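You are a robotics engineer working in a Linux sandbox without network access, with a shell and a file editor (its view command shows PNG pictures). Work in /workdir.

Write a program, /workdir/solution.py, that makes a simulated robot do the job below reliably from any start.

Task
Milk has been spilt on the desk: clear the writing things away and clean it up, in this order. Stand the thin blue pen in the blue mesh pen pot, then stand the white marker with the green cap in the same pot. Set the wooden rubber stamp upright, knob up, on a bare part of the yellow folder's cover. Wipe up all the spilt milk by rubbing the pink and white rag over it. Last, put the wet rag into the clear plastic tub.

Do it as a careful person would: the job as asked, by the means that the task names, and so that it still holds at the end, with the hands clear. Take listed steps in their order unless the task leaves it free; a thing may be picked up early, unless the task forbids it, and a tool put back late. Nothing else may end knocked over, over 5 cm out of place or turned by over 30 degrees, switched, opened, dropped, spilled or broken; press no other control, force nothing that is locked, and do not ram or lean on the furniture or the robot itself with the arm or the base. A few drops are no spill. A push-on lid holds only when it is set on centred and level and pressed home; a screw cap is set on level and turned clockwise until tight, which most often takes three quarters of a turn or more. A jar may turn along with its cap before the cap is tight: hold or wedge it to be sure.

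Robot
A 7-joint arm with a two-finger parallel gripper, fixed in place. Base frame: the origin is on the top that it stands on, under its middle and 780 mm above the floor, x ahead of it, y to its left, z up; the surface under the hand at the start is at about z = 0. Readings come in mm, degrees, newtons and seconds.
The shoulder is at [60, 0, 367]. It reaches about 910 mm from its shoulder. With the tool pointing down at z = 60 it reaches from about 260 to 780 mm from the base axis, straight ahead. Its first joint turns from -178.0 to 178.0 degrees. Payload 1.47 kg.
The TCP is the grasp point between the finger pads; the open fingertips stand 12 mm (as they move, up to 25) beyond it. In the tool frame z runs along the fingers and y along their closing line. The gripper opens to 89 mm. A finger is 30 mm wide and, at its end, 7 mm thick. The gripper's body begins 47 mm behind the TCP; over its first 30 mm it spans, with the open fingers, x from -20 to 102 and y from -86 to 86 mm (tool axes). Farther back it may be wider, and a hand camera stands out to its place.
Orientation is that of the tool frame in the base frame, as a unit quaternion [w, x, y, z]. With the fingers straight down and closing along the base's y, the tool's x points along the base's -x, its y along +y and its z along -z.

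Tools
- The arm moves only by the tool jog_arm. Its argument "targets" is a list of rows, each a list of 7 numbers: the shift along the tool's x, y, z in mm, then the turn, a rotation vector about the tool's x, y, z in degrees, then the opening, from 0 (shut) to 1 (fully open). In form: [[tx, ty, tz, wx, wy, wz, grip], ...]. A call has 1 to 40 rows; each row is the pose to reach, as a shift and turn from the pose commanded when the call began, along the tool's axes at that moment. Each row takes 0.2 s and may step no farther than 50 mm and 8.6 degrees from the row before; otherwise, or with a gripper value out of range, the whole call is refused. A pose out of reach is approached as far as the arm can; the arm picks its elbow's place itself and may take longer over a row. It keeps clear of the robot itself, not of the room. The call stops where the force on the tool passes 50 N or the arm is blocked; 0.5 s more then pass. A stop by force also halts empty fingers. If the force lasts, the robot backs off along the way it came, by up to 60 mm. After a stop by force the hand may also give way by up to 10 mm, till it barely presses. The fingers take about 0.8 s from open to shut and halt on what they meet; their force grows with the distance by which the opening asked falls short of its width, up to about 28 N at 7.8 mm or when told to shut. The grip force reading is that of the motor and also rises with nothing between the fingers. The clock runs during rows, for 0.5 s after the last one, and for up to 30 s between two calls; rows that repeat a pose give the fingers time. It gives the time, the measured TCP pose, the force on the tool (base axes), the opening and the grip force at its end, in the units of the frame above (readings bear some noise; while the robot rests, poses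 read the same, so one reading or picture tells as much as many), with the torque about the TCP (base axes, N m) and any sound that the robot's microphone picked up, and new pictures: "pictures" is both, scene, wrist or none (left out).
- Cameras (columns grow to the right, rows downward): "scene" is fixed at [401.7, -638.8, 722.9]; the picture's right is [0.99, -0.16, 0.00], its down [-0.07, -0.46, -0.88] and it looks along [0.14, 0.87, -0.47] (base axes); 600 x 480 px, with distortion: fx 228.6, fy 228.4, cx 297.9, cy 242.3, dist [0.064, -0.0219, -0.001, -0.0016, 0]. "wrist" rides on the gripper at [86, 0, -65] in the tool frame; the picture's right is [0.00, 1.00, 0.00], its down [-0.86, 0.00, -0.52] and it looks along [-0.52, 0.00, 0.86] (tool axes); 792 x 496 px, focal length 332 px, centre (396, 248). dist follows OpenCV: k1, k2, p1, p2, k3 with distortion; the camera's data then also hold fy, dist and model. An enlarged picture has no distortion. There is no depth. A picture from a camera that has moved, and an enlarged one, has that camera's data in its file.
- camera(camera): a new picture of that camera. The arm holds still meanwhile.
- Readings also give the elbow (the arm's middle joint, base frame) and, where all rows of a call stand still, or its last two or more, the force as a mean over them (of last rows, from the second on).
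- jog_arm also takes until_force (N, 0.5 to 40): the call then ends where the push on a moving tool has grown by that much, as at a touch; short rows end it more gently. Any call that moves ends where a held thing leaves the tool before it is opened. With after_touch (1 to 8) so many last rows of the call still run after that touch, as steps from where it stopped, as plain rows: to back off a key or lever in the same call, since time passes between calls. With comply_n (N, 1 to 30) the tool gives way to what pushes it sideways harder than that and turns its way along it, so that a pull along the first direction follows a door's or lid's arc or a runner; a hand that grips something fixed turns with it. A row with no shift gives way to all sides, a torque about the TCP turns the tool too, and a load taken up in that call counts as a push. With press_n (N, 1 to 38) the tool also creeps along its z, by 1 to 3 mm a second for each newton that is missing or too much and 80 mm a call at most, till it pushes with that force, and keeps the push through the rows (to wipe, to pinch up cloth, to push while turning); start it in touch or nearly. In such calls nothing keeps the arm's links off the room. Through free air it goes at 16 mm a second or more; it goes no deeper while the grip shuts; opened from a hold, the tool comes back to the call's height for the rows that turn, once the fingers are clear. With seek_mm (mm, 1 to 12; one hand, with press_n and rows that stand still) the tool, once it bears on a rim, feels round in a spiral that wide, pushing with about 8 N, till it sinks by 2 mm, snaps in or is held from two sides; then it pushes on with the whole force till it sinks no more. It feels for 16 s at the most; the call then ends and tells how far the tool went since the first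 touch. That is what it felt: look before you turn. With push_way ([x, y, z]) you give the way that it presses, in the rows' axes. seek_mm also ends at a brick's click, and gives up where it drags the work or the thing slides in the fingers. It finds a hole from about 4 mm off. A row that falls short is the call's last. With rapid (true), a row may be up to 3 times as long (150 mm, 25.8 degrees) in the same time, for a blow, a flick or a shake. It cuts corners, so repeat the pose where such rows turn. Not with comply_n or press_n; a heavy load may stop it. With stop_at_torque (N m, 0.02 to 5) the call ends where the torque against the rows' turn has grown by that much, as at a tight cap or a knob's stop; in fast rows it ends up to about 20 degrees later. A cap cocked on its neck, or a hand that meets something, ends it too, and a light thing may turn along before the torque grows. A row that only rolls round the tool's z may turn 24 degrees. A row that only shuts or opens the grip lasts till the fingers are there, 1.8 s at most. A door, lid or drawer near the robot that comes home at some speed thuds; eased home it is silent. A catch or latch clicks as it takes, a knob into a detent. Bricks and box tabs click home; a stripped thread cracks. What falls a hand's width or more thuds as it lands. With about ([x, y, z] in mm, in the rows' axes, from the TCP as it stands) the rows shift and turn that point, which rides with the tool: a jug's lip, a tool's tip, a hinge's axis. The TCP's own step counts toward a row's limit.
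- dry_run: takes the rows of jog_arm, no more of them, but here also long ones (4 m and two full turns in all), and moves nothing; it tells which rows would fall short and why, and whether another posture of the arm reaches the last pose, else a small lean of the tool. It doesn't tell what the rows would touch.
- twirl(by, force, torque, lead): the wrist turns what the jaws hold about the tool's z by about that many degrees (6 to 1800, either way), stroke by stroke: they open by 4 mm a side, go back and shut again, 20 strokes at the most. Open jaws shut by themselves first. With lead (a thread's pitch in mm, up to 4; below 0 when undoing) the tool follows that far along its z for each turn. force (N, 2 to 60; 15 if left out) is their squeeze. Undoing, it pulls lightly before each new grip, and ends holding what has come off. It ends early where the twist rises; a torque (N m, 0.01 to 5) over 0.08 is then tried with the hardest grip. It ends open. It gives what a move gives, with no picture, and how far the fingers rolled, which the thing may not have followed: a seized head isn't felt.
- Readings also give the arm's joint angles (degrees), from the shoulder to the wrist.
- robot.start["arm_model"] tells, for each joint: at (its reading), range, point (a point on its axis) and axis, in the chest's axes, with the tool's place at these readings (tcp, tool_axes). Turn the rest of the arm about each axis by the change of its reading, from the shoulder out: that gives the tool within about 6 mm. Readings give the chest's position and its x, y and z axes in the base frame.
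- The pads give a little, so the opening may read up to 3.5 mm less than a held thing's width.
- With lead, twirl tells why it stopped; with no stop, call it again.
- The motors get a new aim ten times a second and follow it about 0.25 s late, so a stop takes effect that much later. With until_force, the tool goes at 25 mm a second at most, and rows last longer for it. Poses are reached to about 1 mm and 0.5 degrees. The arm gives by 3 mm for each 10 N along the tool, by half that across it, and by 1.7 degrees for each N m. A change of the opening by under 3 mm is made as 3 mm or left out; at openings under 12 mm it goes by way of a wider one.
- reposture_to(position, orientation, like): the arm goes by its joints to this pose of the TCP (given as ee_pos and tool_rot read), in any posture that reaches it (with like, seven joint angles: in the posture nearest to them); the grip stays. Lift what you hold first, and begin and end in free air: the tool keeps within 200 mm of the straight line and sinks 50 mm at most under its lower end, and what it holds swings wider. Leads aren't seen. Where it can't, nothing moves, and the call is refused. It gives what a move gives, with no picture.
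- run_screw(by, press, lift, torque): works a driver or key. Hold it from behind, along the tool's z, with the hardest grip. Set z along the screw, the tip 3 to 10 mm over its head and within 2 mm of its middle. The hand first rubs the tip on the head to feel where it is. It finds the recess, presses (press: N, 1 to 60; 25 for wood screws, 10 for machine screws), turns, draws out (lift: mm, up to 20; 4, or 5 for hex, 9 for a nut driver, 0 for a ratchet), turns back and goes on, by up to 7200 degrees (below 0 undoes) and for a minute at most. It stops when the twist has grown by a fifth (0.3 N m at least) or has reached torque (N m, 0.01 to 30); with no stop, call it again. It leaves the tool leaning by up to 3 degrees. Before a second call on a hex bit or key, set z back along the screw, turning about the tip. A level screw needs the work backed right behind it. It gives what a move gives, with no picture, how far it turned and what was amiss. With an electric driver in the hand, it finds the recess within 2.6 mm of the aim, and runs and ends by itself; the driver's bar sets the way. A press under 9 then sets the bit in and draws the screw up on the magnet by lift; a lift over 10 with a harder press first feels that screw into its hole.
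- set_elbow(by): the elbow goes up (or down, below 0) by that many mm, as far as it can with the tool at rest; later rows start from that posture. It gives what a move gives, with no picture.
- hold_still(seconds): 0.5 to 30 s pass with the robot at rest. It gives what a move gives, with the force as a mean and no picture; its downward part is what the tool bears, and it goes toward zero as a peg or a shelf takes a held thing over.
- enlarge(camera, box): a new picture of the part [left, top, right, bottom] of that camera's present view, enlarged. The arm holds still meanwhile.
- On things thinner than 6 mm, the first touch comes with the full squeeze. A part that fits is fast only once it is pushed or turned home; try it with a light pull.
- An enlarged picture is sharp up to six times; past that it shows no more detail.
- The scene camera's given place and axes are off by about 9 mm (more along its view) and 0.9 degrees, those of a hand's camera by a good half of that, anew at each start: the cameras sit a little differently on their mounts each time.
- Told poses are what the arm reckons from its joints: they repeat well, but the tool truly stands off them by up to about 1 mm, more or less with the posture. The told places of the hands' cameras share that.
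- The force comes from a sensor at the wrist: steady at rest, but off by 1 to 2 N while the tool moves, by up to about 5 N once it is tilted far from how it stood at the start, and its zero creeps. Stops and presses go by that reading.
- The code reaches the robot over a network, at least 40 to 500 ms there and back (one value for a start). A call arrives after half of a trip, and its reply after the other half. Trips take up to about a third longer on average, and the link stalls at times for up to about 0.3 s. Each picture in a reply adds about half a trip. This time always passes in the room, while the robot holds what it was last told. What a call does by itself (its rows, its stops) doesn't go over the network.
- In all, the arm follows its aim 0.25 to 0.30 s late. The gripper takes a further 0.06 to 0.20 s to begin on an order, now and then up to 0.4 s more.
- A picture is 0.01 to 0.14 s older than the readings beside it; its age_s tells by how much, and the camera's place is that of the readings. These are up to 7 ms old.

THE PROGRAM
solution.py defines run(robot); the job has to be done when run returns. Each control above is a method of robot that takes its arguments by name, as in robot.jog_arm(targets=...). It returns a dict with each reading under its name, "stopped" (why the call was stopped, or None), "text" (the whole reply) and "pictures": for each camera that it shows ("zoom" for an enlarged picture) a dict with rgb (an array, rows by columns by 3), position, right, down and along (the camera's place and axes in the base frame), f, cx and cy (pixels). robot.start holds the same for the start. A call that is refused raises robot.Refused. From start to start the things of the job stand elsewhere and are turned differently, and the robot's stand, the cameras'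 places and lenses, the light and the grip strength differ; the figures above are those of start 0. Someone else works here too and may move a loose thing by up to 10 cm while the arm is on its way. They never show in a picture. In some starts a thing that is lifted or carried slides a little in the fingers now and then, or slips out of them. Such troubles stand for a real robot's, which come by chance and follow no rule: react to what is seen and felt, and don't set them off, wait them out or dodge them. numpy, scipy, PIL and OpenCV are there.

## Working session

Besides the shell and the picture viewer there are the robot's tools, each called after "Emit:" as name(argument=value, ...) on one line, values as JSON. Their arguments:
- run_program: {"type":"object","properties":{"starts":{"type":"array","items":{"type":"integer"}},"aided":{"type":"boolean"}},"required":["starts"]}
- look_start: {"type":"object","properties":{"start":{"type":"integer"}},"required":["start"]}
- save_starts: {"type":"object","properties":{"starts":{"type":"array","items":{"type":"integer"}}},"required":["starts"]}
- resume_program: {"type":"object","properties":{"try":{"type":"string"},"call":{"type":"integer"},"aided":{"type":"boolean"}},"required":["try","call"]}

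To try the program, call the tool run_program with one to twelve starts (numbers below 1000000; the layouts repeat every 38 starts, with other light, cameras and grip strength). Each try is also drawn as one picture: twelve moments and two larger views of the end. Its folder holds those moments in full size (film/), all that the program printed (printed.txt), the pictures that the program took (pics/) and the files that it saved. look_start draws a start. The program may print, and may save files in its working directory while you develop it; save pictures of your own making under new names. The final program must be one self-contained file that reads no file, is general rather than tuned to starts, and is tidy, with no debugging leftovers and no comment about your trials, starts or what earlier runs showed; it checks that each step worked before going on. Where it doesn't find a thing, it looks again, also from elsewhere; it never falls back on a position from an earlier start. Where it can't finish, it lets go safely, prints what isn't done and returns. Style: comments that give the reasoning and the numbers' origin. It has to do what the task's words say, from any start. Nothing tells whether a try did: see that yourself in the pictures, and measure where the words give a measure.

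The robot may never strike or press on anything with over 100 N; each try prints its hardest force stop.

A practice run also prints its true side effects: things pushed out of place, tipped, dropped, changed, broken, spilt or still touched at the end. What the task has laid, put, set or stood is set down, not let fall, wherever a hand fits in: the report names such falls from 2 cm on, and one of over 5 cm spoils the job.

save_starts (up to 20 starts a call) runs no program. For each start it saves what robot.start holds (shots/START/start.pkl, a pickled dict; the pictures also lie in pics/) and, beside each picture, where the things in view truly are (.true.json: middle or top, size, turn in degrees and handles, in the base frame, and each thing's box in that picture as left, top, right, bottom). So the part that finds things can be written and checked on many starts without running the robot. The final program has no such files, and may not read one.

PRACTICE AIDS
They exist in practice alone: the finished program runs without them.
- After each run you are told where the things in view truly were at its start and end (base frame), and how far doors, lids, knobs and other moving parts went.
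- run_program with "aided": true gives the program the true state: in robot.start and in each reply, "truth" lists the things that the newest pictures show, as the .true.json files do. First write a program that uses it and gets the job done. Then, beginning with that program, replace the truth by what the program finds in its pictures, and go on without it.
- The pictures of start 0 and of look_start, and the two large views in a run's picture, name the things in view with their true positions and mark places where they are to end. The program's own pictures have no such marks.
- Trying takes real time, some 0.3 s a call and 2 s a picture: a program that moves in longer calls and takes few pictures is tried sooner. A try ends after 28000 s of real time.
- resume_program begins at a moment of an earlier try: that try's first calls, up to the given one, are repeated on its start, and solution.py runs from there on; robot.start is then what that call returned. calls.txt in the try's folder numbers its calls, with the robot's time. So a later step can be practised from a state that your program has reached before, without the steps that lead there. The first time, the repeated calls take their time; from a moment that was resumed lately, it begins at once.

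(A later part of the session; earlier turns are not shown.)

```bash
cd /workdir && cat src/p1_geometry.py
```

```text
"""Clears the writing things off a desk, wipes up spilt milk and puts the rag away.

Everything is found with the wrist camera, which is first calibrated on the pattern
of the desk cloth. Each grip and each put-down is picked from many candidate poses by
reach and by clearance, and each step is checked by eye or by touch before the next.
Units: mm, degrees and newtons, in the robot's base frame; the desk top is z = 0.
"""
import functools
import itertools
import math
from collections import namedtuple

import cv2
import numpy as np
from scipy import ndimage, optimize
from scipy.spatial.transform import Rotation


class Trouble(Exception):
    """An attempt went wrong in a way that a fresh look may mend."""


# ----------------------------------------------------------------------------------
# Vectors and solids. Functions take single values or arrays of them alike.
# ----------------------------------------------------------------------------------

UP = np.array([0.0, 0.0, 1.0])
Pose = namedtuple("Pose", "pos rot")


def length(v):
    return np.linalg.norm(v, axis=-1)


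def unit(v):
    v = np.asarray(v, float)
    return v / np.maximum(length(v), 1e-9)[..., None]


def dot(a, b):
    return (a * b).sum(-1, keepdims=True)


def level(v):
    """The horizontal part of a vector."""
    return np.asarray(v, float) * [1, 1, 0]


def at_height(point, z):
    return np.array([point[0], point[1], z], float)


def heading(degrees):
    a = np.radians(degrees)
    return np.stack([np.cos(a), np.sin(a), np.zeros_like(a)], -1)


def bearing(v):
    return np.degrees(np.arctan2(v[..., 1], v[..., 0]))


def turn(axis, degrees):
    """Matrices that turn about the axis by the angle."""
    vectors = unit(axis) * np.radians(degrees)[..., None]
    matrices = Rotation.from_rotvec(vectors.reshape(-1, 3)).as_matrix()
    return matrices.reshape(vectors.shape[:-1] + (3, 3))


def angle_about(a, b, axis):
    return np.degrees(np.arctan2(dot(np.cross(a, b), axis), dot(a, b)))[..., 0]


def angle_between(a, b):
    return np.degrees(np.arccos(np.clip(dot(unit(a), unit(b))[..., 0], -1, 1)))


def frame(z, y):
    """Axes (as columns) with this z and with y as near to the given one as can be."""
    z = unit(z)
    y = unit(y - dot(y, z) * z)
    return np.stack([np.cross(y, z), y, np.broadcast_to(z, y.shape)], -1)


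def apply(rot, v):
    return np.einsum("...ij,...j->...i", rot, v)


def combinations(*choices):
    """One flat array for each list of choices, together running through all mixes."""
    return [g.ravel() for g in np.meshgrid(*map(np.atleast_1d, choices), indexing="ij")]


def pick(poses, index):
    return Pose(poses.pos[index], poses.rot[index])


def shifted(pose, by):
    return Pose(pose.pos + by, pose.rot)


def compose(a, b):
    return Pose(a.pos + apply(a.rot, b.pos), a.rot @ b.rot)


def invert(pose):
    back = np.swapaxes(pose.rot, -1, -2)
    return Pose(-apply(back, pose.pos), back)


def between(a, b, shares):
    """Poses on the straight way from a to b, turning about one axis."""
    spin = Rotation.from_matrix(a.rot.T @ b.rot).as_rotvec()
    return Pose(a.pos + np.outer(shares, b.pos - a.pos),
                a.rot @ Rotation.from_rotvec(np.outer(shares, spin)).as_matrix())


def outside(excess):
    """Signed distance to a solid, from the distances beyond its pairs of faces."""
    return length(np.maximum(excess, 0)) + np.minimum(excess.max(-1), 0)


def block(centre, axes, half):
    return lambda p: outside(np.abs((p - centre) @ axes) - half)


def drum(centre, radius, top):
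    return lambda p: outside(np.stack([length(p[..., :2] - centre[:2]) - radius,
                                       p[..., 2] - top], -1))


def wall(outline, top):
    """A thin upright wall along the line where the function `outline` is zero."""
    return lambda p: outside(np.stack([np.abs(outline(p)) - 2, p[..., 2] - top], -1))


def rod(a, b, radius):
    def distance(p):
        share = np.clip(dot(p - a, b - a) / dot(b - a, b - a), 0, 1)
        return length(p - a - share * (b - a)) - radius
    return distance


# ----------------------------------------------------------------------------------
# The arm. Lengths are those of robot.start["arm_model"] turned back to its rest posture.
# ----------------------------------------------------------------------------------

SHOULDER = np.array([60.0, 0.0, 367.0])
UPPER_ARM = np.array([52.5, 0.0, 293.0])     # shoulder to elbow
FOREARM = np.array([77.5, 0.0, -342.5])      # elbow to wrist
WRIST_ASIDE, WRIST_BACK = 76.0, 247.0        # the wrist, seen from the TCP
JOINT_LOW = np.array([-175, -116, -175, -3, -175, -95, -175.0])
JOINT_HIGH = np.array([175, 118, 175, 181, 175, 178, 175.0])
FULL_OPENING = 88.8


def forward(joints):
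    """Tool poses and spheres round the arm's links, for rows of joint angles."""
    q = np.asarray(joints, float).T
    sideways = np.array([0.0, 1.0, 0.0])
    upper = turn(UP, q[0]) @ turn(sideways, q[1]) @ turn(UP, q[2])
    fore = upper @ turn(sideways, q[3] - 180)
    hand = fore @ turn(-UP, q[4]) @ turn(sideways, q[5])
    elbow = SHOULDER + upper @ UPPER_ARM
    wrist = elbow + fore @ FOREARM
    tool = Pose(wrist + hand @ np.array([WRIST_ASIDE, 0, -WRIST_BACK]),
                hand @ turn(-UP, q[6]) * [1, -1, -1])
    # The wrist's motor stands out along the sixth axis; both sides are kept clear.
    motor, back = 55 * hand[..., 1], fore[..., 2]
    links = [wrist + motor, wrist - motor, wrist + 80 * back + motor, wrist + 80 * back - motor,
             wrist + 170 * back, wrist + 260 * back, elbow]
    return tool, np.stack(links, -2)


LINK_RADII = np.array([48, 48, 48, 48, 55, 65, 90.0])


def inverse(poses, side, swivel):
    """Joint angles for tool poses, with a flag for those that are truly reached.

    side is the sign of the sixth joint; swivel swings the elbow away from straight up.
    The wrist's place and the forearm's direction depend on each other, so both are iterated.
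    """
    upper, fore = length(UPPER_ARM), length(FOREARM)
    upper_bend = math.atan2(UPPER_ARM[0], UPPER_ARM[2])
    fore_bend = math.atan2(FOREARM[0], -FOREARM[2])
    fingers = poses.rot[..., 2]
    behind = poses.pos - WRIST_BACK * fingers - SHOULDER
    swivel, side = np.radians(swivel)[..., None], np.asarray(side)[..., None]
    aside = side * unit(behind - dot(behind, fingers) * fingers)
    for _ in range(16):
        span = behind - WRIST_ASIDE * aside
        reach = length(span)[..., None]
        out = span / reach
        up = unit(UP - out[..., 2:] * out)
        up = up * np.cos(swivel) + np.cross(out, up) * np.sin(swivel)
        at_wrist = fore_bend + np.arccos(np.clip(
            (fore ** 2 + reach ** 2 - upper ** 2) / (2 * fore * reach), -1, 1))
        fifth = np.cos(at_wrist) * out - np.sin(at_wrist) * up
        change = side * unit(fifth - dot(fifth, fingers) * fingers) - aside
        aside = unit(aside + 0.7 * change)
    at_shoulder = upper_bend + np.arccos(np.clip(
        (upper ** 2 + reach ** 2 - fore ** 2) / (2 * upper * reach), -1, 1))
    third = np.cos(at_shoulder) * out + np.sin(at_shoulder) * up
    fourth, sixth = np.cross(up, out), np.cross(aside, fingers)
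    second = unit(np.cross(UP, third))
    second = second * np.sign(dot(second, fourth))
    joints = np.stack([bearing(second) - 90, angle_about(UP, third, second),
                       angle_about(second, fourth, third),
                       np.degrees(at_shoulder + at_wrist)[..., 0],
                       angle_about(fourth, sixth, fifth), angle_about(fifth, fingers, sixth),
                       angle_about(aside, poses.rot[..., 0], fingers)], -1)
    joints[..., 0] = (joints[..., 0] + 180) % 360 - 180
    # The stretched arm spans 649 mm; 3 mm are kept so that the elbow never locks.
    reached = (length(change) < 0.02) & (reach[..., 0] < upper + fore - 3)
    reached &= ((joints > JOINT_LOW + 4) & (joints < JOINT_HIGH - 4)).all(-1)
    return joints, reached


def strain(joints):
    """How awkward a posture is: a joint near its end, a straight wrist or elbow, leaning back."""
    room = np.minimum(joints - JOINT_LOW, JOINT_HIGH - joints)
    return ((np.maximum(25 - room, 0) / 15) ** 2).sum(-1) \
        + (np.maximum(25 - np.abs(joints[..., 5]), 0) / 12) ** 2 \
        + (np.maximum(50 - joints[..., 3], 0) / 12) ** 2 \
        + (np.maximum(-40 - joints[..., 1], 0) / 10) ** 2 \
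        + (joints[..., 4] / 130) ** 4 + (joints[..., 0] / 110) ** 4


# ----------------------------------------------------------------------------------
# The hand, in tool axes. The stated sizes are filled out from pictures of it.
# ----------------------------------------------------------------------------------

FINGER_WIDTH, FINGER_THICKNESS = 30.0, 7.0
CAMERA_PLACE = np.array([86.0, 0.0, -65.0])
CAMERA_AXES = frame([-0.517, 0.0, 0.856], np.array([-0.856, 0.0, -0.517]))
# Things are looked at 8 degrees above the picture's middle, where no finger hides them.
CAMERA_AIM = unit([-math.sin(math.radians(23)), 0.0, math.cos(math.radians(23))])


def fingertip(opening):
    """How far the tips stand beyond the TCP: they ride on 55 mm links (12 open, 25 shut)."""
    return math.sqrt(55 ** 2 - (opening / 2 - 9) ** 2) - 29.9


def tip_corners(opening):
    x, y = FINGER_WIDTH / 2, opening / 2 + FINGER_THICKNESS
    return np.stack(combinations([-x, x], [-y, y], fingertip(opening)), -1)


def tip_drop(rot, opening):
    """How far the lowest corner of a fingertip lies below the TCP."""
    return -(rot[..., 2, :] @ tip_corners(opening).T).min(-1)


def finger_spheres(opening):
    """Rows of x, y, z and radius that cover both fingers and their links."""
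    y, z = opening / 2, fingertip(opening)
    link = math.asin((y - 9) / 55) + math.radians(21)
    one = [(x, y + 3.5, z - back, 4) for x in (-11, 0, 11) for back in (4, 13)]
    one += [(x, y + 8, z - back, 8) for x in (-8, 8) for back in (27, 37, 47)]
    one += [(0, y + 18, z - 50, 9), (0, y + 26, z - 61, 10),
            (0, 35 + 48 * math.sin(link), -91 + 48 * math.cos(link), 10)]
    one = np.array(one, float)
    return np.vstack([one, one * [1, -1, 1, 1]])


BODY_SPHERES = np.array(
    [(x, y, -56, 9) for x in (-11, 11) for y in (-40, -14, 14, 40)]
    + [(0, y, -80, 25) for y in (-26, 0, 26)] + [(0, y, -113, 37) for y in (-15, 15)]
    + [(-39, y, z, 14) for y in (-7, 7) for z in (-80, -102)]    # box on the back
    + [(0, -45, -140, 11)]                                   # cable socket
    + [(0, 0, z, 46) for z in (-155, -195, -235, -265)]      # flange and last link
    + [(94, 0, -78, 23), (65, 0, -100, 10)], float)          # camera and its stalk


def finger_outlines(tool, opening):
    """For each finger, the corners of a hull round it, in the base frame."""
    y, z = opening / 2, fingertip(opening)
    corners = np.array([(x, y + out, z - back) for x in (-16.5, 16.5) for out, back in
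                        ((-1.5, -1.5), (9, -1.5), (-1.5, 60), (19, 40))]
                       + [(0, y + 36, z - 60), (0, y - 5, z - 75)])
    return [tool.pos + corners * [1, side, 1] @ tool.rot.T for side in (1, -1)]


def arm_outlines(tool, joints):
    """The same for the hand's body, its camera, and each link down to the stand."""
    body = np.column_stack([tool.pos + BODY_SPHERES[:, :3] @ tool.rot.T, BODY_SPHERES[:, 3]])
    links = np.column_stack([forward([joints])[1][0], LINK_RADII])
    shoulder, foot = [*SHOULDER, 85], [*at_height(SHOULDER, 100), 64]
    ways = unit(np.stack(combinations(*[[-1, 0, 1]] * 3), -1))
    return [(part[:, None, :3] + part[:, None, 3:] * ways).reshape(-1, 3) for part in map(np.array, (
        body[:-2], body[-2:], [body[-3], *links[:2]], links, [links[-1], shoulder], [shoulder, foot]))]


def gap(solids, centres, radii):
    """The least distance from each set of spheres to the solids."""
    return np.min([(solid(centres) - radii).min(-1) for solid in solids], 0)


def gap_at(solids, poses, spheres):
    """The same for spheres that ride with each of the poses."""
    centres = poses.pos[..., None, :] + spheres[:, :3] @ np.swapaxes(poses.rot, -1, -2)
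    return gap(solids, centres, spheres[:, 3])


def desk(p):
    return p[..., 2]


def hand_gap(solids, poses, opening):
    """Clearance of the hand; only the fingers may come down to the desk."""
    return np.minimum(gap_at(solids, poses, finger_spheres(opening)),
                      gap_at(solids + [desk], poses, BODY_SPHERES))


def tightness(clearance, wanted=14.0, least=0.0):
    """The cost of a clearance: none from the wanted one on, endless below the least."""
    return np.where(clearance < least, np.inf,
                    8 * (np.maximum(wanted - clearance, 0) / wanted) ** 2)


def best_postures(stations, solids, near, swing):
    """For each candidate, the easiest posture that passes through all its stations.

    stations is a list of pose arrays of one length. Returns the cost and the joint angles
    at the first station; a joint that must turn by `swing` from the angles `near` costs 1.
    """
    side, swivel = (c[:, None] for c in combinations([1, -1], [0.0, -25, 25, -50, 50]))
    cost, first = (swivel / 40) ** 2, None
    for poses in stations:
        joints, reached = inverse(poses, side, swivel)
        links = forward(joints[reached])[1] if reached.any() else np.zeros((0, 7, 3))
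        extra = np.full(reached.shape, np.inf)
        extra[reached] = strain(joints[reached]) \
            + tightness(gap(solids + [desk], links, LINK_RADII), 30)
        if first is None:
            first = joints
        # The wrist must not have to pass a joint's end between two stations.
        extra[np.abs(joints - first)[..., 4:].max(-1) > 110] = np.inf
        cost = cost + extra / len(stations)
    cost = cost + (np.abs(first - near).max(-1) / swing) ** 2
    best, each = cost.argmin(0), np.arange(cost.shape[1])
    return cost[best, each], first[best, each]


Option = namedtuple("Option", "cost index joints")


def rank(cost, stations, solids, near, swing=170, shortlist=250):
    """The candidates that the arm can do, cheapest first, taken in batches by their own cost."""
    order = np.argsort(cost, kind="stable")
    order = order[np.isfinite(cost[order])]
    options = []
    for begin in range(0, len(order), shortlist):
        batch = order[begin:begin + shortlist]
        if options and cost[batch[0]] > options[0].cost - 0.5:
            break
        extra, joints = best_postures([pick(s, batch) for s in stations], solids, near, swing)
        options += [Option(cost[i] + e, i, q) for i, e, q in zip(batch, extra, joints) if e < np.inf]
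        options.sort(key=lambda option: option.cost)
    return options
```

```bash
cd /workdir && cat src/p2_arm.py
```

```text
# ----------------------------------------------------------------------------------
# Moving the arm
# ----------------------------------------------------------------------------------

# The robot's own stand, measured in wrist pictures: a raised plate on a round foot,
# the arm's column, and a pole behind it.
STAND = [block(np.array([0.0, 53.0, 82.0]), np.eye(3), np.array([135.0, 176.0, 16.0])),
         drum(np.zeros(3), 115, 70), drum(SHOULDER, 64, 112), drum(SHOULDER, 55, 300),
         drum(np.array([-104.0, 179.0]), 35, 1200)]
NO_LOAD = np.zeros((0, 4))
GIVE = 0.3      # mm for each newton, as stated for the arm


class Arm:
    """The robot's tools, spoken to in base-frame poses and in millimetres of opening."""

    def __init__(self, robot):
        self.robot = robot
        self.reply = robot.start
        self.opening = FULL_OPENING      # as last asked
        self.load = NO_LOAD              # spheres round the held thing, in tool axes
        self.limp = False                # whether they hang straight down instead

    @property
    def pose(self):
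        w, x, y, z = self.reply["tool_rot"]
        return Pose(np.array(self.reply["ee_pos"], float),
                    Rotation.from_quat([x, y, z, w]).as_matrix())

    @property
    def joints(self):
        return np.array(self.reply["joint angles"], float)

    @property
    def width(self):
        return self.reply["gripper_width"]

    def waypoints(self, path, step, step_angle=7.0):
        """Poses along straight lines from here through the path, at most a step apart."""
        legs = []
        for a, b in zip([self.pose, *path], path):
            angle = math.degrees(Rotation.from_matrix(a.rot.T @ b.rot).magnitude())
            count = max(1, math.ceil(max(length(b.pos - a.pos) / step, angle / step_angle)))
            legs.append(between(a, b, np.arange(1, count + 1) / count))
        return Pose(*map(np.concatenate, zip(*legs)))

    def rows(self, origin, poses):
        local = compose(invert(origin), poses)
        return np.column_stack([local.pos, Rotation.from_matrix(local.rot).as_rotvec(degrees=True),
                                np.full(len(local.pos), self.opening / FULL_OPENING)]).tolist()

    def follow(self, *path, speed=170, **options):
        """Moves through the poses; tells whether nothing stopped it. A row lasts 0.2 s."""
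        origin, poses = self.pose, self.waypoints(path, 0.2 * speed)
        for begin in range(0, len(poses.pos), 40):
            part = pick(poses, slice(begin, begin + 40))
            self.reply = self.robot.jog_arm(targets=self.rows(origin, part), **options)
            if self.reply["stopped"]:
                return False
            origin = pick(part, -1)
        return True

    def go(self, *path, **options):
        """Like follow, where any stop is unexpected."""
        if not self.follow(*path, **options):
            raise Trouble("the arm was stopped: " + self.reply["stopped"])

    def can_follow(self, *path):
        rows = self.rows(self.pose, self.waypoints(path, 80, 20))
        return "would fall short" not in self.robot.dry_run(targets=rows)

    def touch_down(self, pose, beyond):
        """Sinks to the pose, or a little beyond, until the tool or its load bears on something.

        The last millimetres go at 5 mm/s, since a stop takes effect 0.25 s late. Then the tool
        rises again by as much as it has been bent. Returns how far above the pose it ends.
        """
        free = self.rest()[2]
        if self.follow(shifted(pose, 4 * UP), speed=25, until_force=5):
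            self.follow(shifted(pose, -beyond * UP), speed=5, until_force=3.5)
        push = self.rest()[2] - free
        if push > 2:
            self.follow(shifted(self.pose, GIVE * (push - 0.5) * UP))
        return self.pose.pos[2] - pose.pos[2]

    def wipe(self, poses, force=6.0):
        """Slides through the poses at 110 mm/s, while the robot keeps pressing down."""
        for begin in range(0, len(poses.pos), 25):
            part, here = pick(poses, slice(begin, begin + 25)), self.pose
            self.go(*(Pose(at_height(pos, here.pos[2]), rot) for pos, rot in zip(*part)), speed=125,
                    press_n=force, push_way=(-UP @ here.rot).tolist())

    def set_jaws(self, opening):
        self.opening = min(opening, FULL_OPENING)
        self.reply = self.robot.jog_arm(targets=[[0] * 6 + [self.opening / FULL_OPENING]])

    def rest(self, seconds=0.5):
        """Waits, and gives the mean force on the tool."""
        self.reply = self.robot.hold_still(seconds=seconds)
        return np.array(self.reply["ft_force"], float)

    def clearance(self, poses, solids):
        """For each pose, the least distance of the hand and its load from the solids and the desk."""
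        solids = solids + [desk]
        clearance = gap_at(solids, poses, np.vstack([finger_spheres(self.width), BODY_SPHERES]))
        if len(self.load):
            riding = Pose(poses.pos, np.eye(3)) if self.limp else poses
            clearance = np.minimum(clearance, gap_at(solids, riding, self.load))
        return clearance

    def way_gap(self, postures, solids):
        """The least clearance of arm, hand and load as the joints go through the postures."""
        poses, links = forward(np.vstack([np.linspace(a, b, 16)
                                          for a, b in zip(postures, postures[1:])]))
        return min(*self.clearance(poses, solids), *gap(solids + [desk], links, LINK_RADII))

    def travel(self, goal, solids):
        """Goes to a posture by the joints, with the shoulder raised on the way where need be.

        Tells whether there was a way.
        """
        start, raised = self.joints, np.array([0, -1, 0, 0, 0, 0, 0])
        ways = [[start, goal]]
        for lift in (8, 16, 26, 38):
            ways += [[start, start + share * (goal - start) + lift * raised, goal]
                     for share in (0.5, 0.25, 0.75)]
            ways += [[start, start + lift * raised, goal + lift * raised, goal]]
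        enough = min(30, self.way_gap([start, start], solids), self.way_gap([goal, goal], solids))
        best, best_gap = None, min(enough, 4) - 2
        for way in ways:
            clearance = self.way_gap(way, solids)
            if clearance > best_gap + (0 if best is None else 4):
                best, best_gap = way, clearance
            if best_gap > enough - 4:
                break
        return best is not None and all(map(self.take_posture, best[1:]))

    def take_posture(self, joints):
        """One reposture_to call; False where the robot refuses it."""
        pose = pick(forward([joints])[0], 0)
        x, y, z, w = Rotation.from_matrix(pose.rot).as_quat().tolist()
        try:
            self.reply = self.robot.reposture_to(position=pose.pos.tolist(),
                                                 orientation=[w, x, y, z], like=joints.tolist())
        except self.robot.Refused:
            return False
        if self.reply["stopped"]:
            raise Trouble("the arm was stopped: " + self.reply["stopped"])
        return True

    def carry(self, goal, joints, solids):
        """Takes the load to a pose along straight lines, which keep it over the desk.

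        It goes no higher than it must to pass everything by 18 mm. Where the wrist can't follow
        such lines, it goes by the joints. Tells whether there was a way.
        """
        start = self.pose
        enough = min(18, self.clearance(start, solids), self.clearance(goal, solids)) - 2
        for height in max(start.pos[2], goal.pos[2]) + np.arange(0, 160, 25):
            path = [Pose(at_height(end.pos, height), end.rot) for end in (start, goal)] + [goal]
            if self.clearance(self.waypoints(path, 12), solids).min() >= enough:
                if not self.can_follow(*path):
                    break
                self.go(*path)
                return True
        return self.travel(joints, solids)
```

```bash
cd /workdir && cat src/p3_view.py src/p4_find.py
```

```text
# ----------------------------------------------------------------------------------
# Pictures
# ----------------------------------------------------------------------------------

def lookup(image, pixels):
    """The image's values at these (column, row) places; 0 outside it."""
    flat = pixels.reshape(-1, 2).astype(np.float32)
    if not len(flat):
        return np.zeros(pixels.shape[:-1] + image.shape[2:], image.dtype)
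    # cv2.remap wants a map of two dimensions, each below 32767.
    padded = np.resize(flat, (math.ceil(len(flat) / 1024), 1024, 2))
    values = cv2.remap(image, padded, None, cv2.INTER_LINEAR).reshape((-1,) + image.shape[2:])
    return values[:len(flat)].reshape(pixels.shape[:-1] + image.shape[2:])


def blur(image, sigma):
    return cv2.GaussianBlur(image, (0, 0), sigma)


class Chart:
    """A square grid laid over the desk, for redrawing pictures as seen from straight above."""

    def __init__(self, centre, half, step):
        self.step = step
        self.corner = level(centre) - [half, half, 0]
        ticks = np.arange(0, 2 * half + step / 2, step)
        x, y = np.meshgrid(ticks, ticks)
        self.points = self.corner + np.stack([x, y, np.zeros_like(x)], -1)

    def point(self, column, row):
        return self.corner + self.step * np.stack([column, row, np.zeros_like(row)], -1)

    def cell(self, points):
        return (points - self.corner)[..., :2] / self.step

    def disc(self, diameter):
        size = 2 * round(diameter / self.step / 2) + 1
        return cv2.getStructuringElement(cv2.MORPH_ELLIPSE, (size, size))

    def grown(self, mask, by):
        """The mask with its outline moved outward by so many mm; inward, if below 0."""
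        change = cv2.dilate if by > 0 else cv2.erode
        return change(mask.astype(np.uint8), self.disc(2 * abs(by))) > 0

    def opened(self, mask, radius):
        return self.grown(self.grown(mask, -radius), radius)

    def closed(self, mask, radius):
        return self.grown(self.grown(mask, radius), -radius)

    def depth(self, mask):
        """How far each cell lies inside the mask."""
        return ndimage.distance_transform_edt(mask) * self.step


def ramp(x, zero, one):
    """0 at the first limit and 1 at the second, level beyond both."""
    return np.clip((x - zero) / (one - zero), 0, 1)


# How far a pixel has each colour, from red = log(R/G) and yellow = log(G/B), both 0 on the
# white paper, and light, which is 0 on the brighter parts of the picture. Measured (red,
# yellow): pen and pot (-0.27, -0.38), cap (-0.6, 0.64), folder (0.32, 1.45), wood (0.3, 0.57),
# tub (0.11, 0.03), milk (-0.01, 0.07), the rag's pink (0.5, -0.15) and white (0.04, 0.12),
# the desk cloth's cream (0.12, 0.28), brown (0.35, 0.3) and orange (0.26, 0.62).
COLOURS = {
    "blue": lambda red, yellow, light: ramp(yellow, -0.02, -0.26) * ramp(red, 0.05, -0.08),
    "green": lambda red, yellow, light: ramp(red, -0.15, -0.45) * ramp(yellow, 0.05, 0.25),
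    "yellow": lambda red, yellow, light: (ramp(yellow - 2 * red, 0.3, 0.5) * ramp(yellow, 0.7, 0.95)
                                          * ramp(red, 0.02, 0.12)),
    "wood": lambda red, yellow, light: (ramp(yellow, 0.33, 0.45) * ramp(yellow - 2 * red, 0.42, 0.26)
                                        * ramp(red, 0.16, 0.22)),
    "lilac": lambda red, yellow, light: (ramp(yellow - red, 0.1, -0.04) * ramp(yellow, 0.24, 0.08)
                                         * ramp(red, 0.04, 0.08) * ramp(red, 0.33, 0.22)),
    "pink": lambda red, yellow, light: (ramp(red, 0.2, 0.35) * ramp(yellow, 0.08, -0.02)
                                        * ramp(light, -1.3, -0.9)),
    "white": lambda red, yellow, light: (ramp(np.abs(red), 0.13, 0.07) * ramp(yellow, 0.23, 0.16)
                                         * ramp(yellow, -0.14, -0.06) * ramp(light, -1.1, -0.7)),
    "dark": lambda red, yellow, light: (ramp(np.abs(red), 0.2, 0.1) * ramp(np.abs(yellow), 0.3, 0.18)
                                        * ramp(light, -0.5, -0.85)),
    "smooth": lambda red, yellow, light: ramp(blur(np.abs(light - blur(light, 3)), 3), 0.045, 0.02),
    "cloth": lambda red, yellow, light: ramp(red, 0.04, 0.09) * ramp(yellow, 0.14, 0.22),
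}


class View:
    """One picture with its camera. Hidden lists the robot's parts that may block its sight."""

    def __init__(self, picture, hidden):
        self.rgb = np.asarray(picture["rgb"], np.uint8)
        self.focal, self.middle = picture["f"], np.array([picture["cx"], picture["cy"]])
        self.told_axes = np.stack([picture[k] for k in ("right", "down", "along")], -1)
        self.told_place = np.array(picture["position"], float)
        self.hidden = hidden
        self.correct(np.zeros(6), np.zeros(2))

    def correct(self, mount, cast):
        """Sets the camera's mounting error (shift, and turn in degrees) and its colour cast."""
        self.place = self.told_place + self.told_axes @ mount[:3]
        self.axes = self.told_axes @ Rotation.from_rotvec(mount[3:], degrees=True).as_matrix()
        self.mount, self.cast, self.maps = mount, cast, {}

    def pixel(self, points):
        local = (points - self.place) @ self.axes
        return self.middle - 0.5 + self.focal * local[..., :2] / np.maximum(local[..., 2:], 1.0)

    def ray(self, pixels):
        local = (np.asarray(pixels, float) + 0.5 - self.middle) / self.focal
        return np.concatenate([local, np.ones_like(local[..., :1])], -1) @ self.axes.T

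    def on_plane(self, pixels, z=0.0):
        rays = self.ray(pixels)
        return self.place + rays * (z - self.place[2]) / np.minimum(rays[..., 2:], -1e-3)

    def sample(self, image, points):
        return lookup(image, self.pixel(points))

    def logs(self):
        """log(R/G), log(G/B) and the log of the brightness; a slight blur tames the grain."""
        logs = np.log(blur(self.rgb.astype(np.float32), 0.7) + 2)
        return np.dstack([logs[..., 0] - logs[..., 1], logs[..., 1] - logs[..., 2], logs.mean(2)])

    def colour(self, name):
        """A map of how far each pixel has the colour; black pixels have none but "dark"."""
        if name not in self.maps:
            red, yellow, light = np.moveaxis(self.logs, -1, 0)
            share = COLOURS[name](red - self.cast[0], yellow - self.cast[1],
                                  light - np.percentile(light[::4, ::4], 90))
            if name != "dark":
                share = share * ramp(self.rgb.max(2), 18.0, 34.0)
            self.maps[name] = (share * self.clear).astype(np.float32)
        return self.maps[name]

    def mark_raised_wood(self, others):
        """Adds the colour "raised wood": wood where other views show something else on the desk.

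        The cloth's orange has the stamp's colour, but it lies flat and so looks alike from all sides.
        """
        rows, columns = np.mgrid[0.5:self.rgb.shape[0]:2, 0.5:self.rgb.shape[1]:2]
        pixels = np.dstack([columns, rows])
        spots, own, clear = self.on_plane(pixels), lookup(self.logs, pixels), lookup(self.clear, pixels)
        least, total, count = np.ones_like(clear), 0.03, 0.1      # unseen spots get 0.3
        for other in others:
            if length(other.place - self.place) > 60:
                both = (clear * other.sample(other.clear, spots) > 0.99).astype(np.float32)
                change = (own - other.sample(other.logs, spots)) * both[..., None]
                change[..., :2] -= (self.cast - other.cast) * both[..., None]
                # Exposure and the arm's soft shadow change the brightness of wide areas.
                change[..., 2] -= blur(change[..., 2], 14) / (blur(both, 14) + 1e-3)
                unlike = ramp(blur(length(blur(change, 0.8)), 1.0), 0.07, 0.18)
                least = np.where(both > 0, np.minimum(least, unlike), least)
                total, count = total + both * unlike, count + both
        # The least misses where the stamp overlaps itself; the mean also marks what it hides.
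        raised = ((np.minimum(least, total / count) + total / count) / 2).astype(np.float32)
        self.maps["raised wood"] = self.colour("wood") * cv2.resize(raised, self.rgb.shape[1::-1])

    @property
    def clear(self):
        """1 where the picture shows the room, 0 where the robot is."""
        if "clear" not in self.maps:
            self.maps["clear"] = mask = np.ones(self.rgb.shape[:2], np.float32)
            for corners in self.hidden:
                pixels = np.round(np.clip(self.pixel(corners), -2e4, 2e4)).astype(np.int32)
                cv2.fillConvexPoly(mask, cv2.convexHull(pixels), 0.0)
        return self.maps["clear"]


def matched_pixels(first, second, chart):
    """Pixels of two views that show the same spots, matched in their redrawn top views."""
    greys, seen = [], True
    for view in (first, second):
        grey = np.log(view.sample(view.rgb.astype(np.float32).mean(2), chart.points) + 8)
        # Taking out the local mean makes the match blind to shadows and exposure.
        grey = blur(grey, 1.0) - blur(grey, 12)
        greys.append(np.clip(128 + 200 * grey, 0, 255).astype(np.uint8))
        seen = seen & (view.sample(view.clear, chart.points) > 0.99)
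    seen = cv2.erode(seen.astype(np.uint8), chart.disc(50))
    corners = cv2.goodFeaturesToTrack(greys[0], 250, 0.08, 10, mask=seen, blockSize=9)
    if corners is None:
        return np.zeros((0, 2)), np.zeros((0, 2))
    flow = dict(winSize=(21, 21), maxLevel=3)
    there, found, misfit = cv2.calcOpticalFlowPyrLK(greys[0], greys[1], corners, None, **flow)
    back = cv2.calcOpticalFlowPyrLK(greys[1], greys[0], there, None, **flow)[0]
    good = ((found > 0) & (misfit < 14) & (length(back - corners) < 0.4))[:, 0]
    return (first.pixel(chart.point(*corners[good, 0].T)),
            second.pixel(chart.point(*there[good, 0].T)))


def calibrate(views, pairs, chart, doubt):
    """The mounting error of the views' camera: it makes the pairs agree on the desk's pattern.

    doubt is its stated size (mm, degrees), which holds the fit where matches are few.
    Also returns how many matches agree.
    """
    matches = [(a, b, *matched_pixels(a, b, chart)) for a, b in pairs]

    def misfit(mount):
        for view in views:
            view.correct(mount, view.cast)
        errors = [(a.on_plane(in_a) - b.on_plane(in_b))[:, :2].ravel() for a, b, in_a, in_b in matches]
        return np.concatenate(errors + [mount / np.repeat(doubt, 3)])

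    mount = views[0].mount
    # Matches on things above the desk disagree; a narrowing robust loss drops them.
    for scale in (8.0, 3.0, 1.2, 0.5):
        mount = optimize.least_squares(misfit, mount, loss="cauchy", f_scale=scale,
                                       x_scale=[1, 1, 1, 0.1, 0.1, 0.1], max_nfev=25).x
    return mount, int((np.abs(misfit(mount)) < 1).sum() / 2)


def cast_between(views, known, points):
    """The colour cast of the views' camera, from spots that views of a known cast show as well."""
    changes = []
    for a, b in itertools.product(views, known):
        both = points[a.sample(a.clear, points) * b.sample(b.clear, points) > 0.99]
        changes.append((a.sample(a.logs, both) - b.sample(b.logs, both))[:, :2] + b.cast)
    return np.median(np.vstack(changes + [np.zeros((1, 2))]), 0)


# ----------------------------------------------------------------------------------
# Finding things. A rigid thing is a set of coloured edges; its pose is the one at which
# the pictures show each colour inside its edge and not outside. Sizes are from pictures.
# ----------------------------------------------------------------------------------

Edge = namedtuple("Edge", "colour weight inside outside")
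Fit = namedtuple("Fit", "pose score")
ANY_STEP = "any step from wood"


def edge(colour, weight, points, outward, depths):
    """Pairs of probes astride an outline; mixed depths give both a wide and a sharp optimum."""
    depth = np.resize(np.array(depths, float), points.shape[-2])[:, None]
    return Edge(colour, weight, points - depth * outward, points + depth * outward)


def circle(count):
    return heading(np.arange(count) * 360 / count)


def yaws(step, span=360):
    return turn(UP, np.arange(0.0, span, step))


def oblong(half_x, half_y, count):
    """Points along the straight parts of a rectangle's four sides, and their outward normals."""
    normals = np.repeat(circle(4), count, 0)
    along = np.cross(UP, normals) * np.tile(np.linspace(-0.75, 0.75, count), 4)[:, None]
    return (normals + along) * [half_x, half_y, 0], normals


class Stick:
    """A pen or marker. Its z runs from the end that should stand uppermost to the other one."""
    sure = 0.55                          # the least score that is taken for a sighting
    slants, best_slant = np.arange(40, 101, 10), 58      # between the fingers and its lower end
    rise = 118.0                         # it comes down from 20 mm over the pot's rim

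    def __init__(self, name, half, radius, bands, holds):
        self.name, self.half, self.radius = name, half, radius
        self.bands = bands      # colour, from, to, weight
        self.holds = holds      # place along z, and its cost: near an end, for the pot is deep
        self.colour, begin, end, _ = bands[0]
        self.coloured = np.linspace(begin + 20, end - 20, 3)
        self.spheres = np.array([(0, 0, z, radius)
                                 for z in np.linspace(radius - half, half - radius, 15)])

    def ends(self, pose):
        """Both ends, the lower one first."""
        reach = self.half * pose.rot[:, 2] * math.copysign(1, pose.rot[2, 2])
        return pose.pos - reach, pose.pos + reach

    def solid(self, pose):
        return rod(*self.ends(pose), self.radius + 1)

    def edges(self, eye):
        front = unit(level(eye))[:, None]
        side = np.cross(UP, front)
        for colour, begin, end, weight in self.bands:
            count = max(2, round((end - begin) / 8))
            middle = np.linspace(begin + 3, end - 3, count).repeat(2)[:, None] * UP
            outward = side * np.resize([1, -1], 2 * count)[:, None]
            yield edge(colour, 0.75 * weight, middle + self.radius * outward, outward,
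                       [2, 2, 3.5, 3.5])
            ends = np.tile([begin, end], 3)[:, None] * UP + 0.8 * self.radius * front
            yield edge(colour, 0.25 * weight, ends, np.tile([-1, 1], 3)[:, None] * UP,
                       [1.5, 1.5, 3, 3, 6, 6])


class Pot:
    """The mesh is nearly clear; its solid floor and its rim show."""
    name, sure = "pot", 0.42
    radius, height, floor = 40.0, 98.0, 2.0

    def solid(self, pose):
        return wall(lambda p: length(level(p - pose.pos)) - self.radius + 1, self.height)

    def edges(self, eye):
        outward = circle(24)
        yield edge("blue", 0.4, self.radius * outward + self.floor * UP, outward, [3, 6, 12])
        rim = (self.radius - 1) * outward + (self.height - 2) * UP
        yield Edge("blue", 0.6, rim, rim + np.resize([4, 6, -5], 24)[:, None] * outward)


class Tub:
    """Its long side is its x. The floor shows best; the rim where no wall lies behind it."""
    name, sure = "tub", 0.38
    half, height = np.array([80.0, 55.0]), 60.0

    def beyond_rim(self, pose, points):
        return outside(np.abs((points - pose.pos) @ pose.rot[:, :2]) - self.half)

    def solid(self, pose):
        return wall(lambda p: self.beyond_rim(pose, p) + 2, self.height)

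    def edges(self, eye):
        floor, outward = oblong(*(self.half - 6), 8)
        yield edge("lilac", 0.6, floor, outward, [3, 6, 12, 20])
        rim = oblong(*self.half, 8)[0] + self.height * UP
        facing = dot(eye[:, None] - rim, outward - 0.1 * UP) > 0
        yield edge("lilac", 0.4, np.where(facing, floor, rim), outward, [2, 4, 8])


class Folder:
    """The yellow cover, on a sloping stack. Its x is its long side; x and y lead off the robot."""
    name, half = "folder", np.array([175.0, 124.5])

    def solid(self, pose):
        # The blue folders under it stand out by up to 50 mm toward the robot.
        return block(pose.pos + pose.rot @ [3, -25, -28], pose.rot, np.array([182, 150, 30]))


class Stamp:
    """Its origin is the middle of its sole, its x the sole's long side. It is held by its knob."""
    name, sure = "stamp", 0.5
    half, knob, radius = np.array([31.0, 16.0, 10.5]), 62.0, 15.5
    holds, slants, best_slant, rise = [(knob, 0)], np.arange(0, 71, 10), 30, 40.0
    spheres = np.array([(0, 0, knob, radius)] + [(x, y, 10, 10) for x in (-22, 0, 22) for y in (-7, 7)])

    def solid(self, pose):
        body = block(pose.pos + self.half[2] * pose.rot[:, 2], pose.rot, self.half)
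        handle = rod(pose.pos, pose.pos + self.knob * pose.rot[:, 2], self.radius + 1)
        return lambda p: np.minimum(body(p), handle(p))

    def edges(self, eye):
        """On the cloth's orange it shows by a fine outline alone, round a knob without pattern."""
        towards, knob = unit(eye - self.knob * UP), self.knob * UP
        outward = circle(20) @ frame(towards, np.cross(towards, UP + 1e-3)).mT
        yield edge(ANY_STEP, 0.45, knob + self.radius * outward, outward, [1.3])
        yield edge(ANY_STEP, -0.25, knob + 0.6 * self.radius * outward, outward, [1.3])
        yield edge("raised wood", 0.1, knob + self.radius * outward, outward, [3, 7])
        # The block's outline is made of two of the four rounded edges along each axis.
        axes, signs, shares = combinations(range(3), [1, -1], [-0.7, 0, 0.7])
        along = np.eye(3)[axes]
        outward = signs[:, None] * unit(np.cross(along, eye[:, None]))
        rim = (np.sign(outward) + shares[:, None] * along + UP) * (self.half - 1.6)
        yield edge(ANY_STEP, 0.25, rim, outward, [1.3])
        core = np.vstack([knob + 10 * circle(8), np.outer([25, 35, 45, 53, 61, 70], UP),
                          np.stack(combinations([-24, -10, 10, 24], [-9, 9], 16), -1)])
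        yield Edge("raised wood", 0.3, core, None)


class Rag:
    """A pinched fold holds the fingers 3.6 mm apart; the rest hangs 145 mm below their tips."""
    name, radius, rise = "rag", 1.0, 185.0
    spheres = np.array([(0, 0, -80, 45), (0, 0, -125, 45.0)])


PEN = Stick("pen", 71, 4.8, [("blue", -62, 20, 0.65), ("dark", 20, 53, 0.35)],
            [(-52, 0), (-45, 0.4), (-36, 1.5), (42, 2.5), (34, 3.5)])
MARKER = Stick("marker", 68, 9, [("green", -68, -20, 0.55), ("white", -20, 61, 0.35),
                                 ("green", 61, 68, 0.1)],
               [(-52, 0), (-45, 0.4), (-37, 1.5), (52, 1), (45, 1.4), (37, 2.5)])
POT, TUB, FOLDER, STAMP, RAG = Pot(), Tub(), Folder(), Stamp(), Rag()
RIGID = (POT, TUB, PEN, MARKER, STAMP)      # the pot first: the sticks are also sought in it


def contrast(view, colour, inside, outside):
    """How clearly the view shows an edge at each pair of probes, and whether it shows them."""
    seen = lookup(view.clear, inside)
    if outside is None:
        return lookup(view.colour(colour), inside), seen
    seen = seen * lookup(view.clear, outside)
    if colour is ANY_STEP:
        step = ramp(length(lookup(view.logs, inside) - lookup(view.logs, outside)), 0.04, 0.2)
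        return step * (0.3 + 0.7 * lookup(view.colour("wood"), inside)), seen
    return lookup(view.colour(colour), inside) - lookup(view.colour(colour), outside), seen


def appraise(thing, poses, views):
    """For each pose, the mean contrast across the thing's edges (1 at best), and its sight.

    The sight is the number of whole views that the probes in view add up to.
    """
    sums, counts, weights = {}, {}, {}
    for view in views:
        for i, part in enumerate(thing.edges(apply(poses.rot.mT, view.place - poses.pos))):
            pixels = [None if probes is None else view.pixel(poses.pos[:, None] + probes @ poses.rot.mT)
                      for probes in (part.inside, part.outside)]
            values, seen = contrast(view, part.colour, *pixels)
            sums[i] = sums.get(i, 0) + (values * seen).mean(1)
            counts[i] = counts.get(i, 0) + seen.mean(1)
            weights[i] = part.weight
    # What few of the views show, or only in part, doesn't count in full.
    enough = np.interp(len(views), [1, 2, 7], [0.6, 0.8, 2.5])
    return (sum(weights[i] * sums[i] / np.maximum(counts[i], enough) for i in sums),
            np.mean(list(counts.values()), 0))


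def score(thing, poses, views):
    return appraise(thing, poses, views)[0]


def freedoms(shifts, turns):
    """The ways in which a fit may move a thing: rows of a shift and a turn, each a first step."""
    return np.array([[*s, 0, 0, 0] for s in shifts] + [[0, 0, 0, *t] for t in turns], float)


SLIDING = freedoms(4 * np.eye(3)[:2], [6 * UP])
FLOATING = freedoms(4 * np.eye(3), 4 * np.eye(3))


def fit(thing, starts, views, ways, keep=8):
    """Cross-entropy search: a cloud of poses round each good start draws in on its best sixth."""
    poses = pick(starts, np.argsort(-score(thing, starts, views))[:keep])
    random, count, size = np.random.default_rng(0), len(poses.pos), 18 * len(ways)
    mean, cloud = np.zeros((count, 1, len(ways))), np.tile(np.eye(len(ways)), (count, 1, 1))

    def moved(steps):
        moves = steps @ ways
        turns = turn(moves[..., 3:], length(moves[..., 3:]))
        return Pose((poses.pos[:, None] + moves[..., :3]).reshape(-1, 3),
                    (turns @ poses.rot[:, None]).reshape(-1, 3, 3))

    for rounds in range(3 * len(ways)):
        steps = random.normal(size=(len(mean), size, len(ways))) @ np.linalg.cholesky(cloud).mT
        scores = score(thing, moved(mean + steps), views).reshape(-1, size)
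        best = np.take_along_axis(steps, np.argsort(-scores)[:, :size // 6, None], 1)
        mean = mean + best.mean(1, keepdims=True)
        cloud = 0.4 * cloud + 0.6 * best.mT @ best / (size // 6)
        if rounds == 3:      # by now the two best clouds have shown themselves
            left = np.argsort(-scores.max(1))[:2]
            poses, mean, cloud = pick(poses, left), mean[left], cloud[left]
    scores = score(thing, moved(mean), views)
    return Fit(pick(moved(mean), scores.argmax()), scores.max())


def overlay(views, colour, points):
    """How far the views that see these points agree that they have the colour."""
    total = sum(view.sample(view.colour(colour), points) for view in views)
    return total / np.maximum(sum(view.sample(view.clear, points) for view in views), 1)


def peaks(chart, values, size, count):
    """The places of the strongest patches of about this size."""
    values = blur(values, size / chart.step / 3)
    rows, columns = np.nonzero((values >= cv2.dilate(values, chart.disc(size))) & (values > 0.05))
    best = np.argsort(-values[rows, columns])[:count]
    return chart.point(columns[best], rows[best])


def patches(mask):
    """The connected parts of a mask, largest first."""
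    labels, count = ndimage.label(mask)
    return [labels == i + 1 for i in np.argsort(-np.bincount(labels.ravel())[1:])[:min(count, 12)]]


def spread(points, rots, anchors=0):
    """Poses of all these orientations that bring a place along the thing's z to each point."""
    point, rot, anchor = combinations(np.arange(len(points)), np.arange(len(rots)), anchors)
    return Pose(points[point] - anchor[:, None] * rots[rot, :, 2], rots[rot])
```

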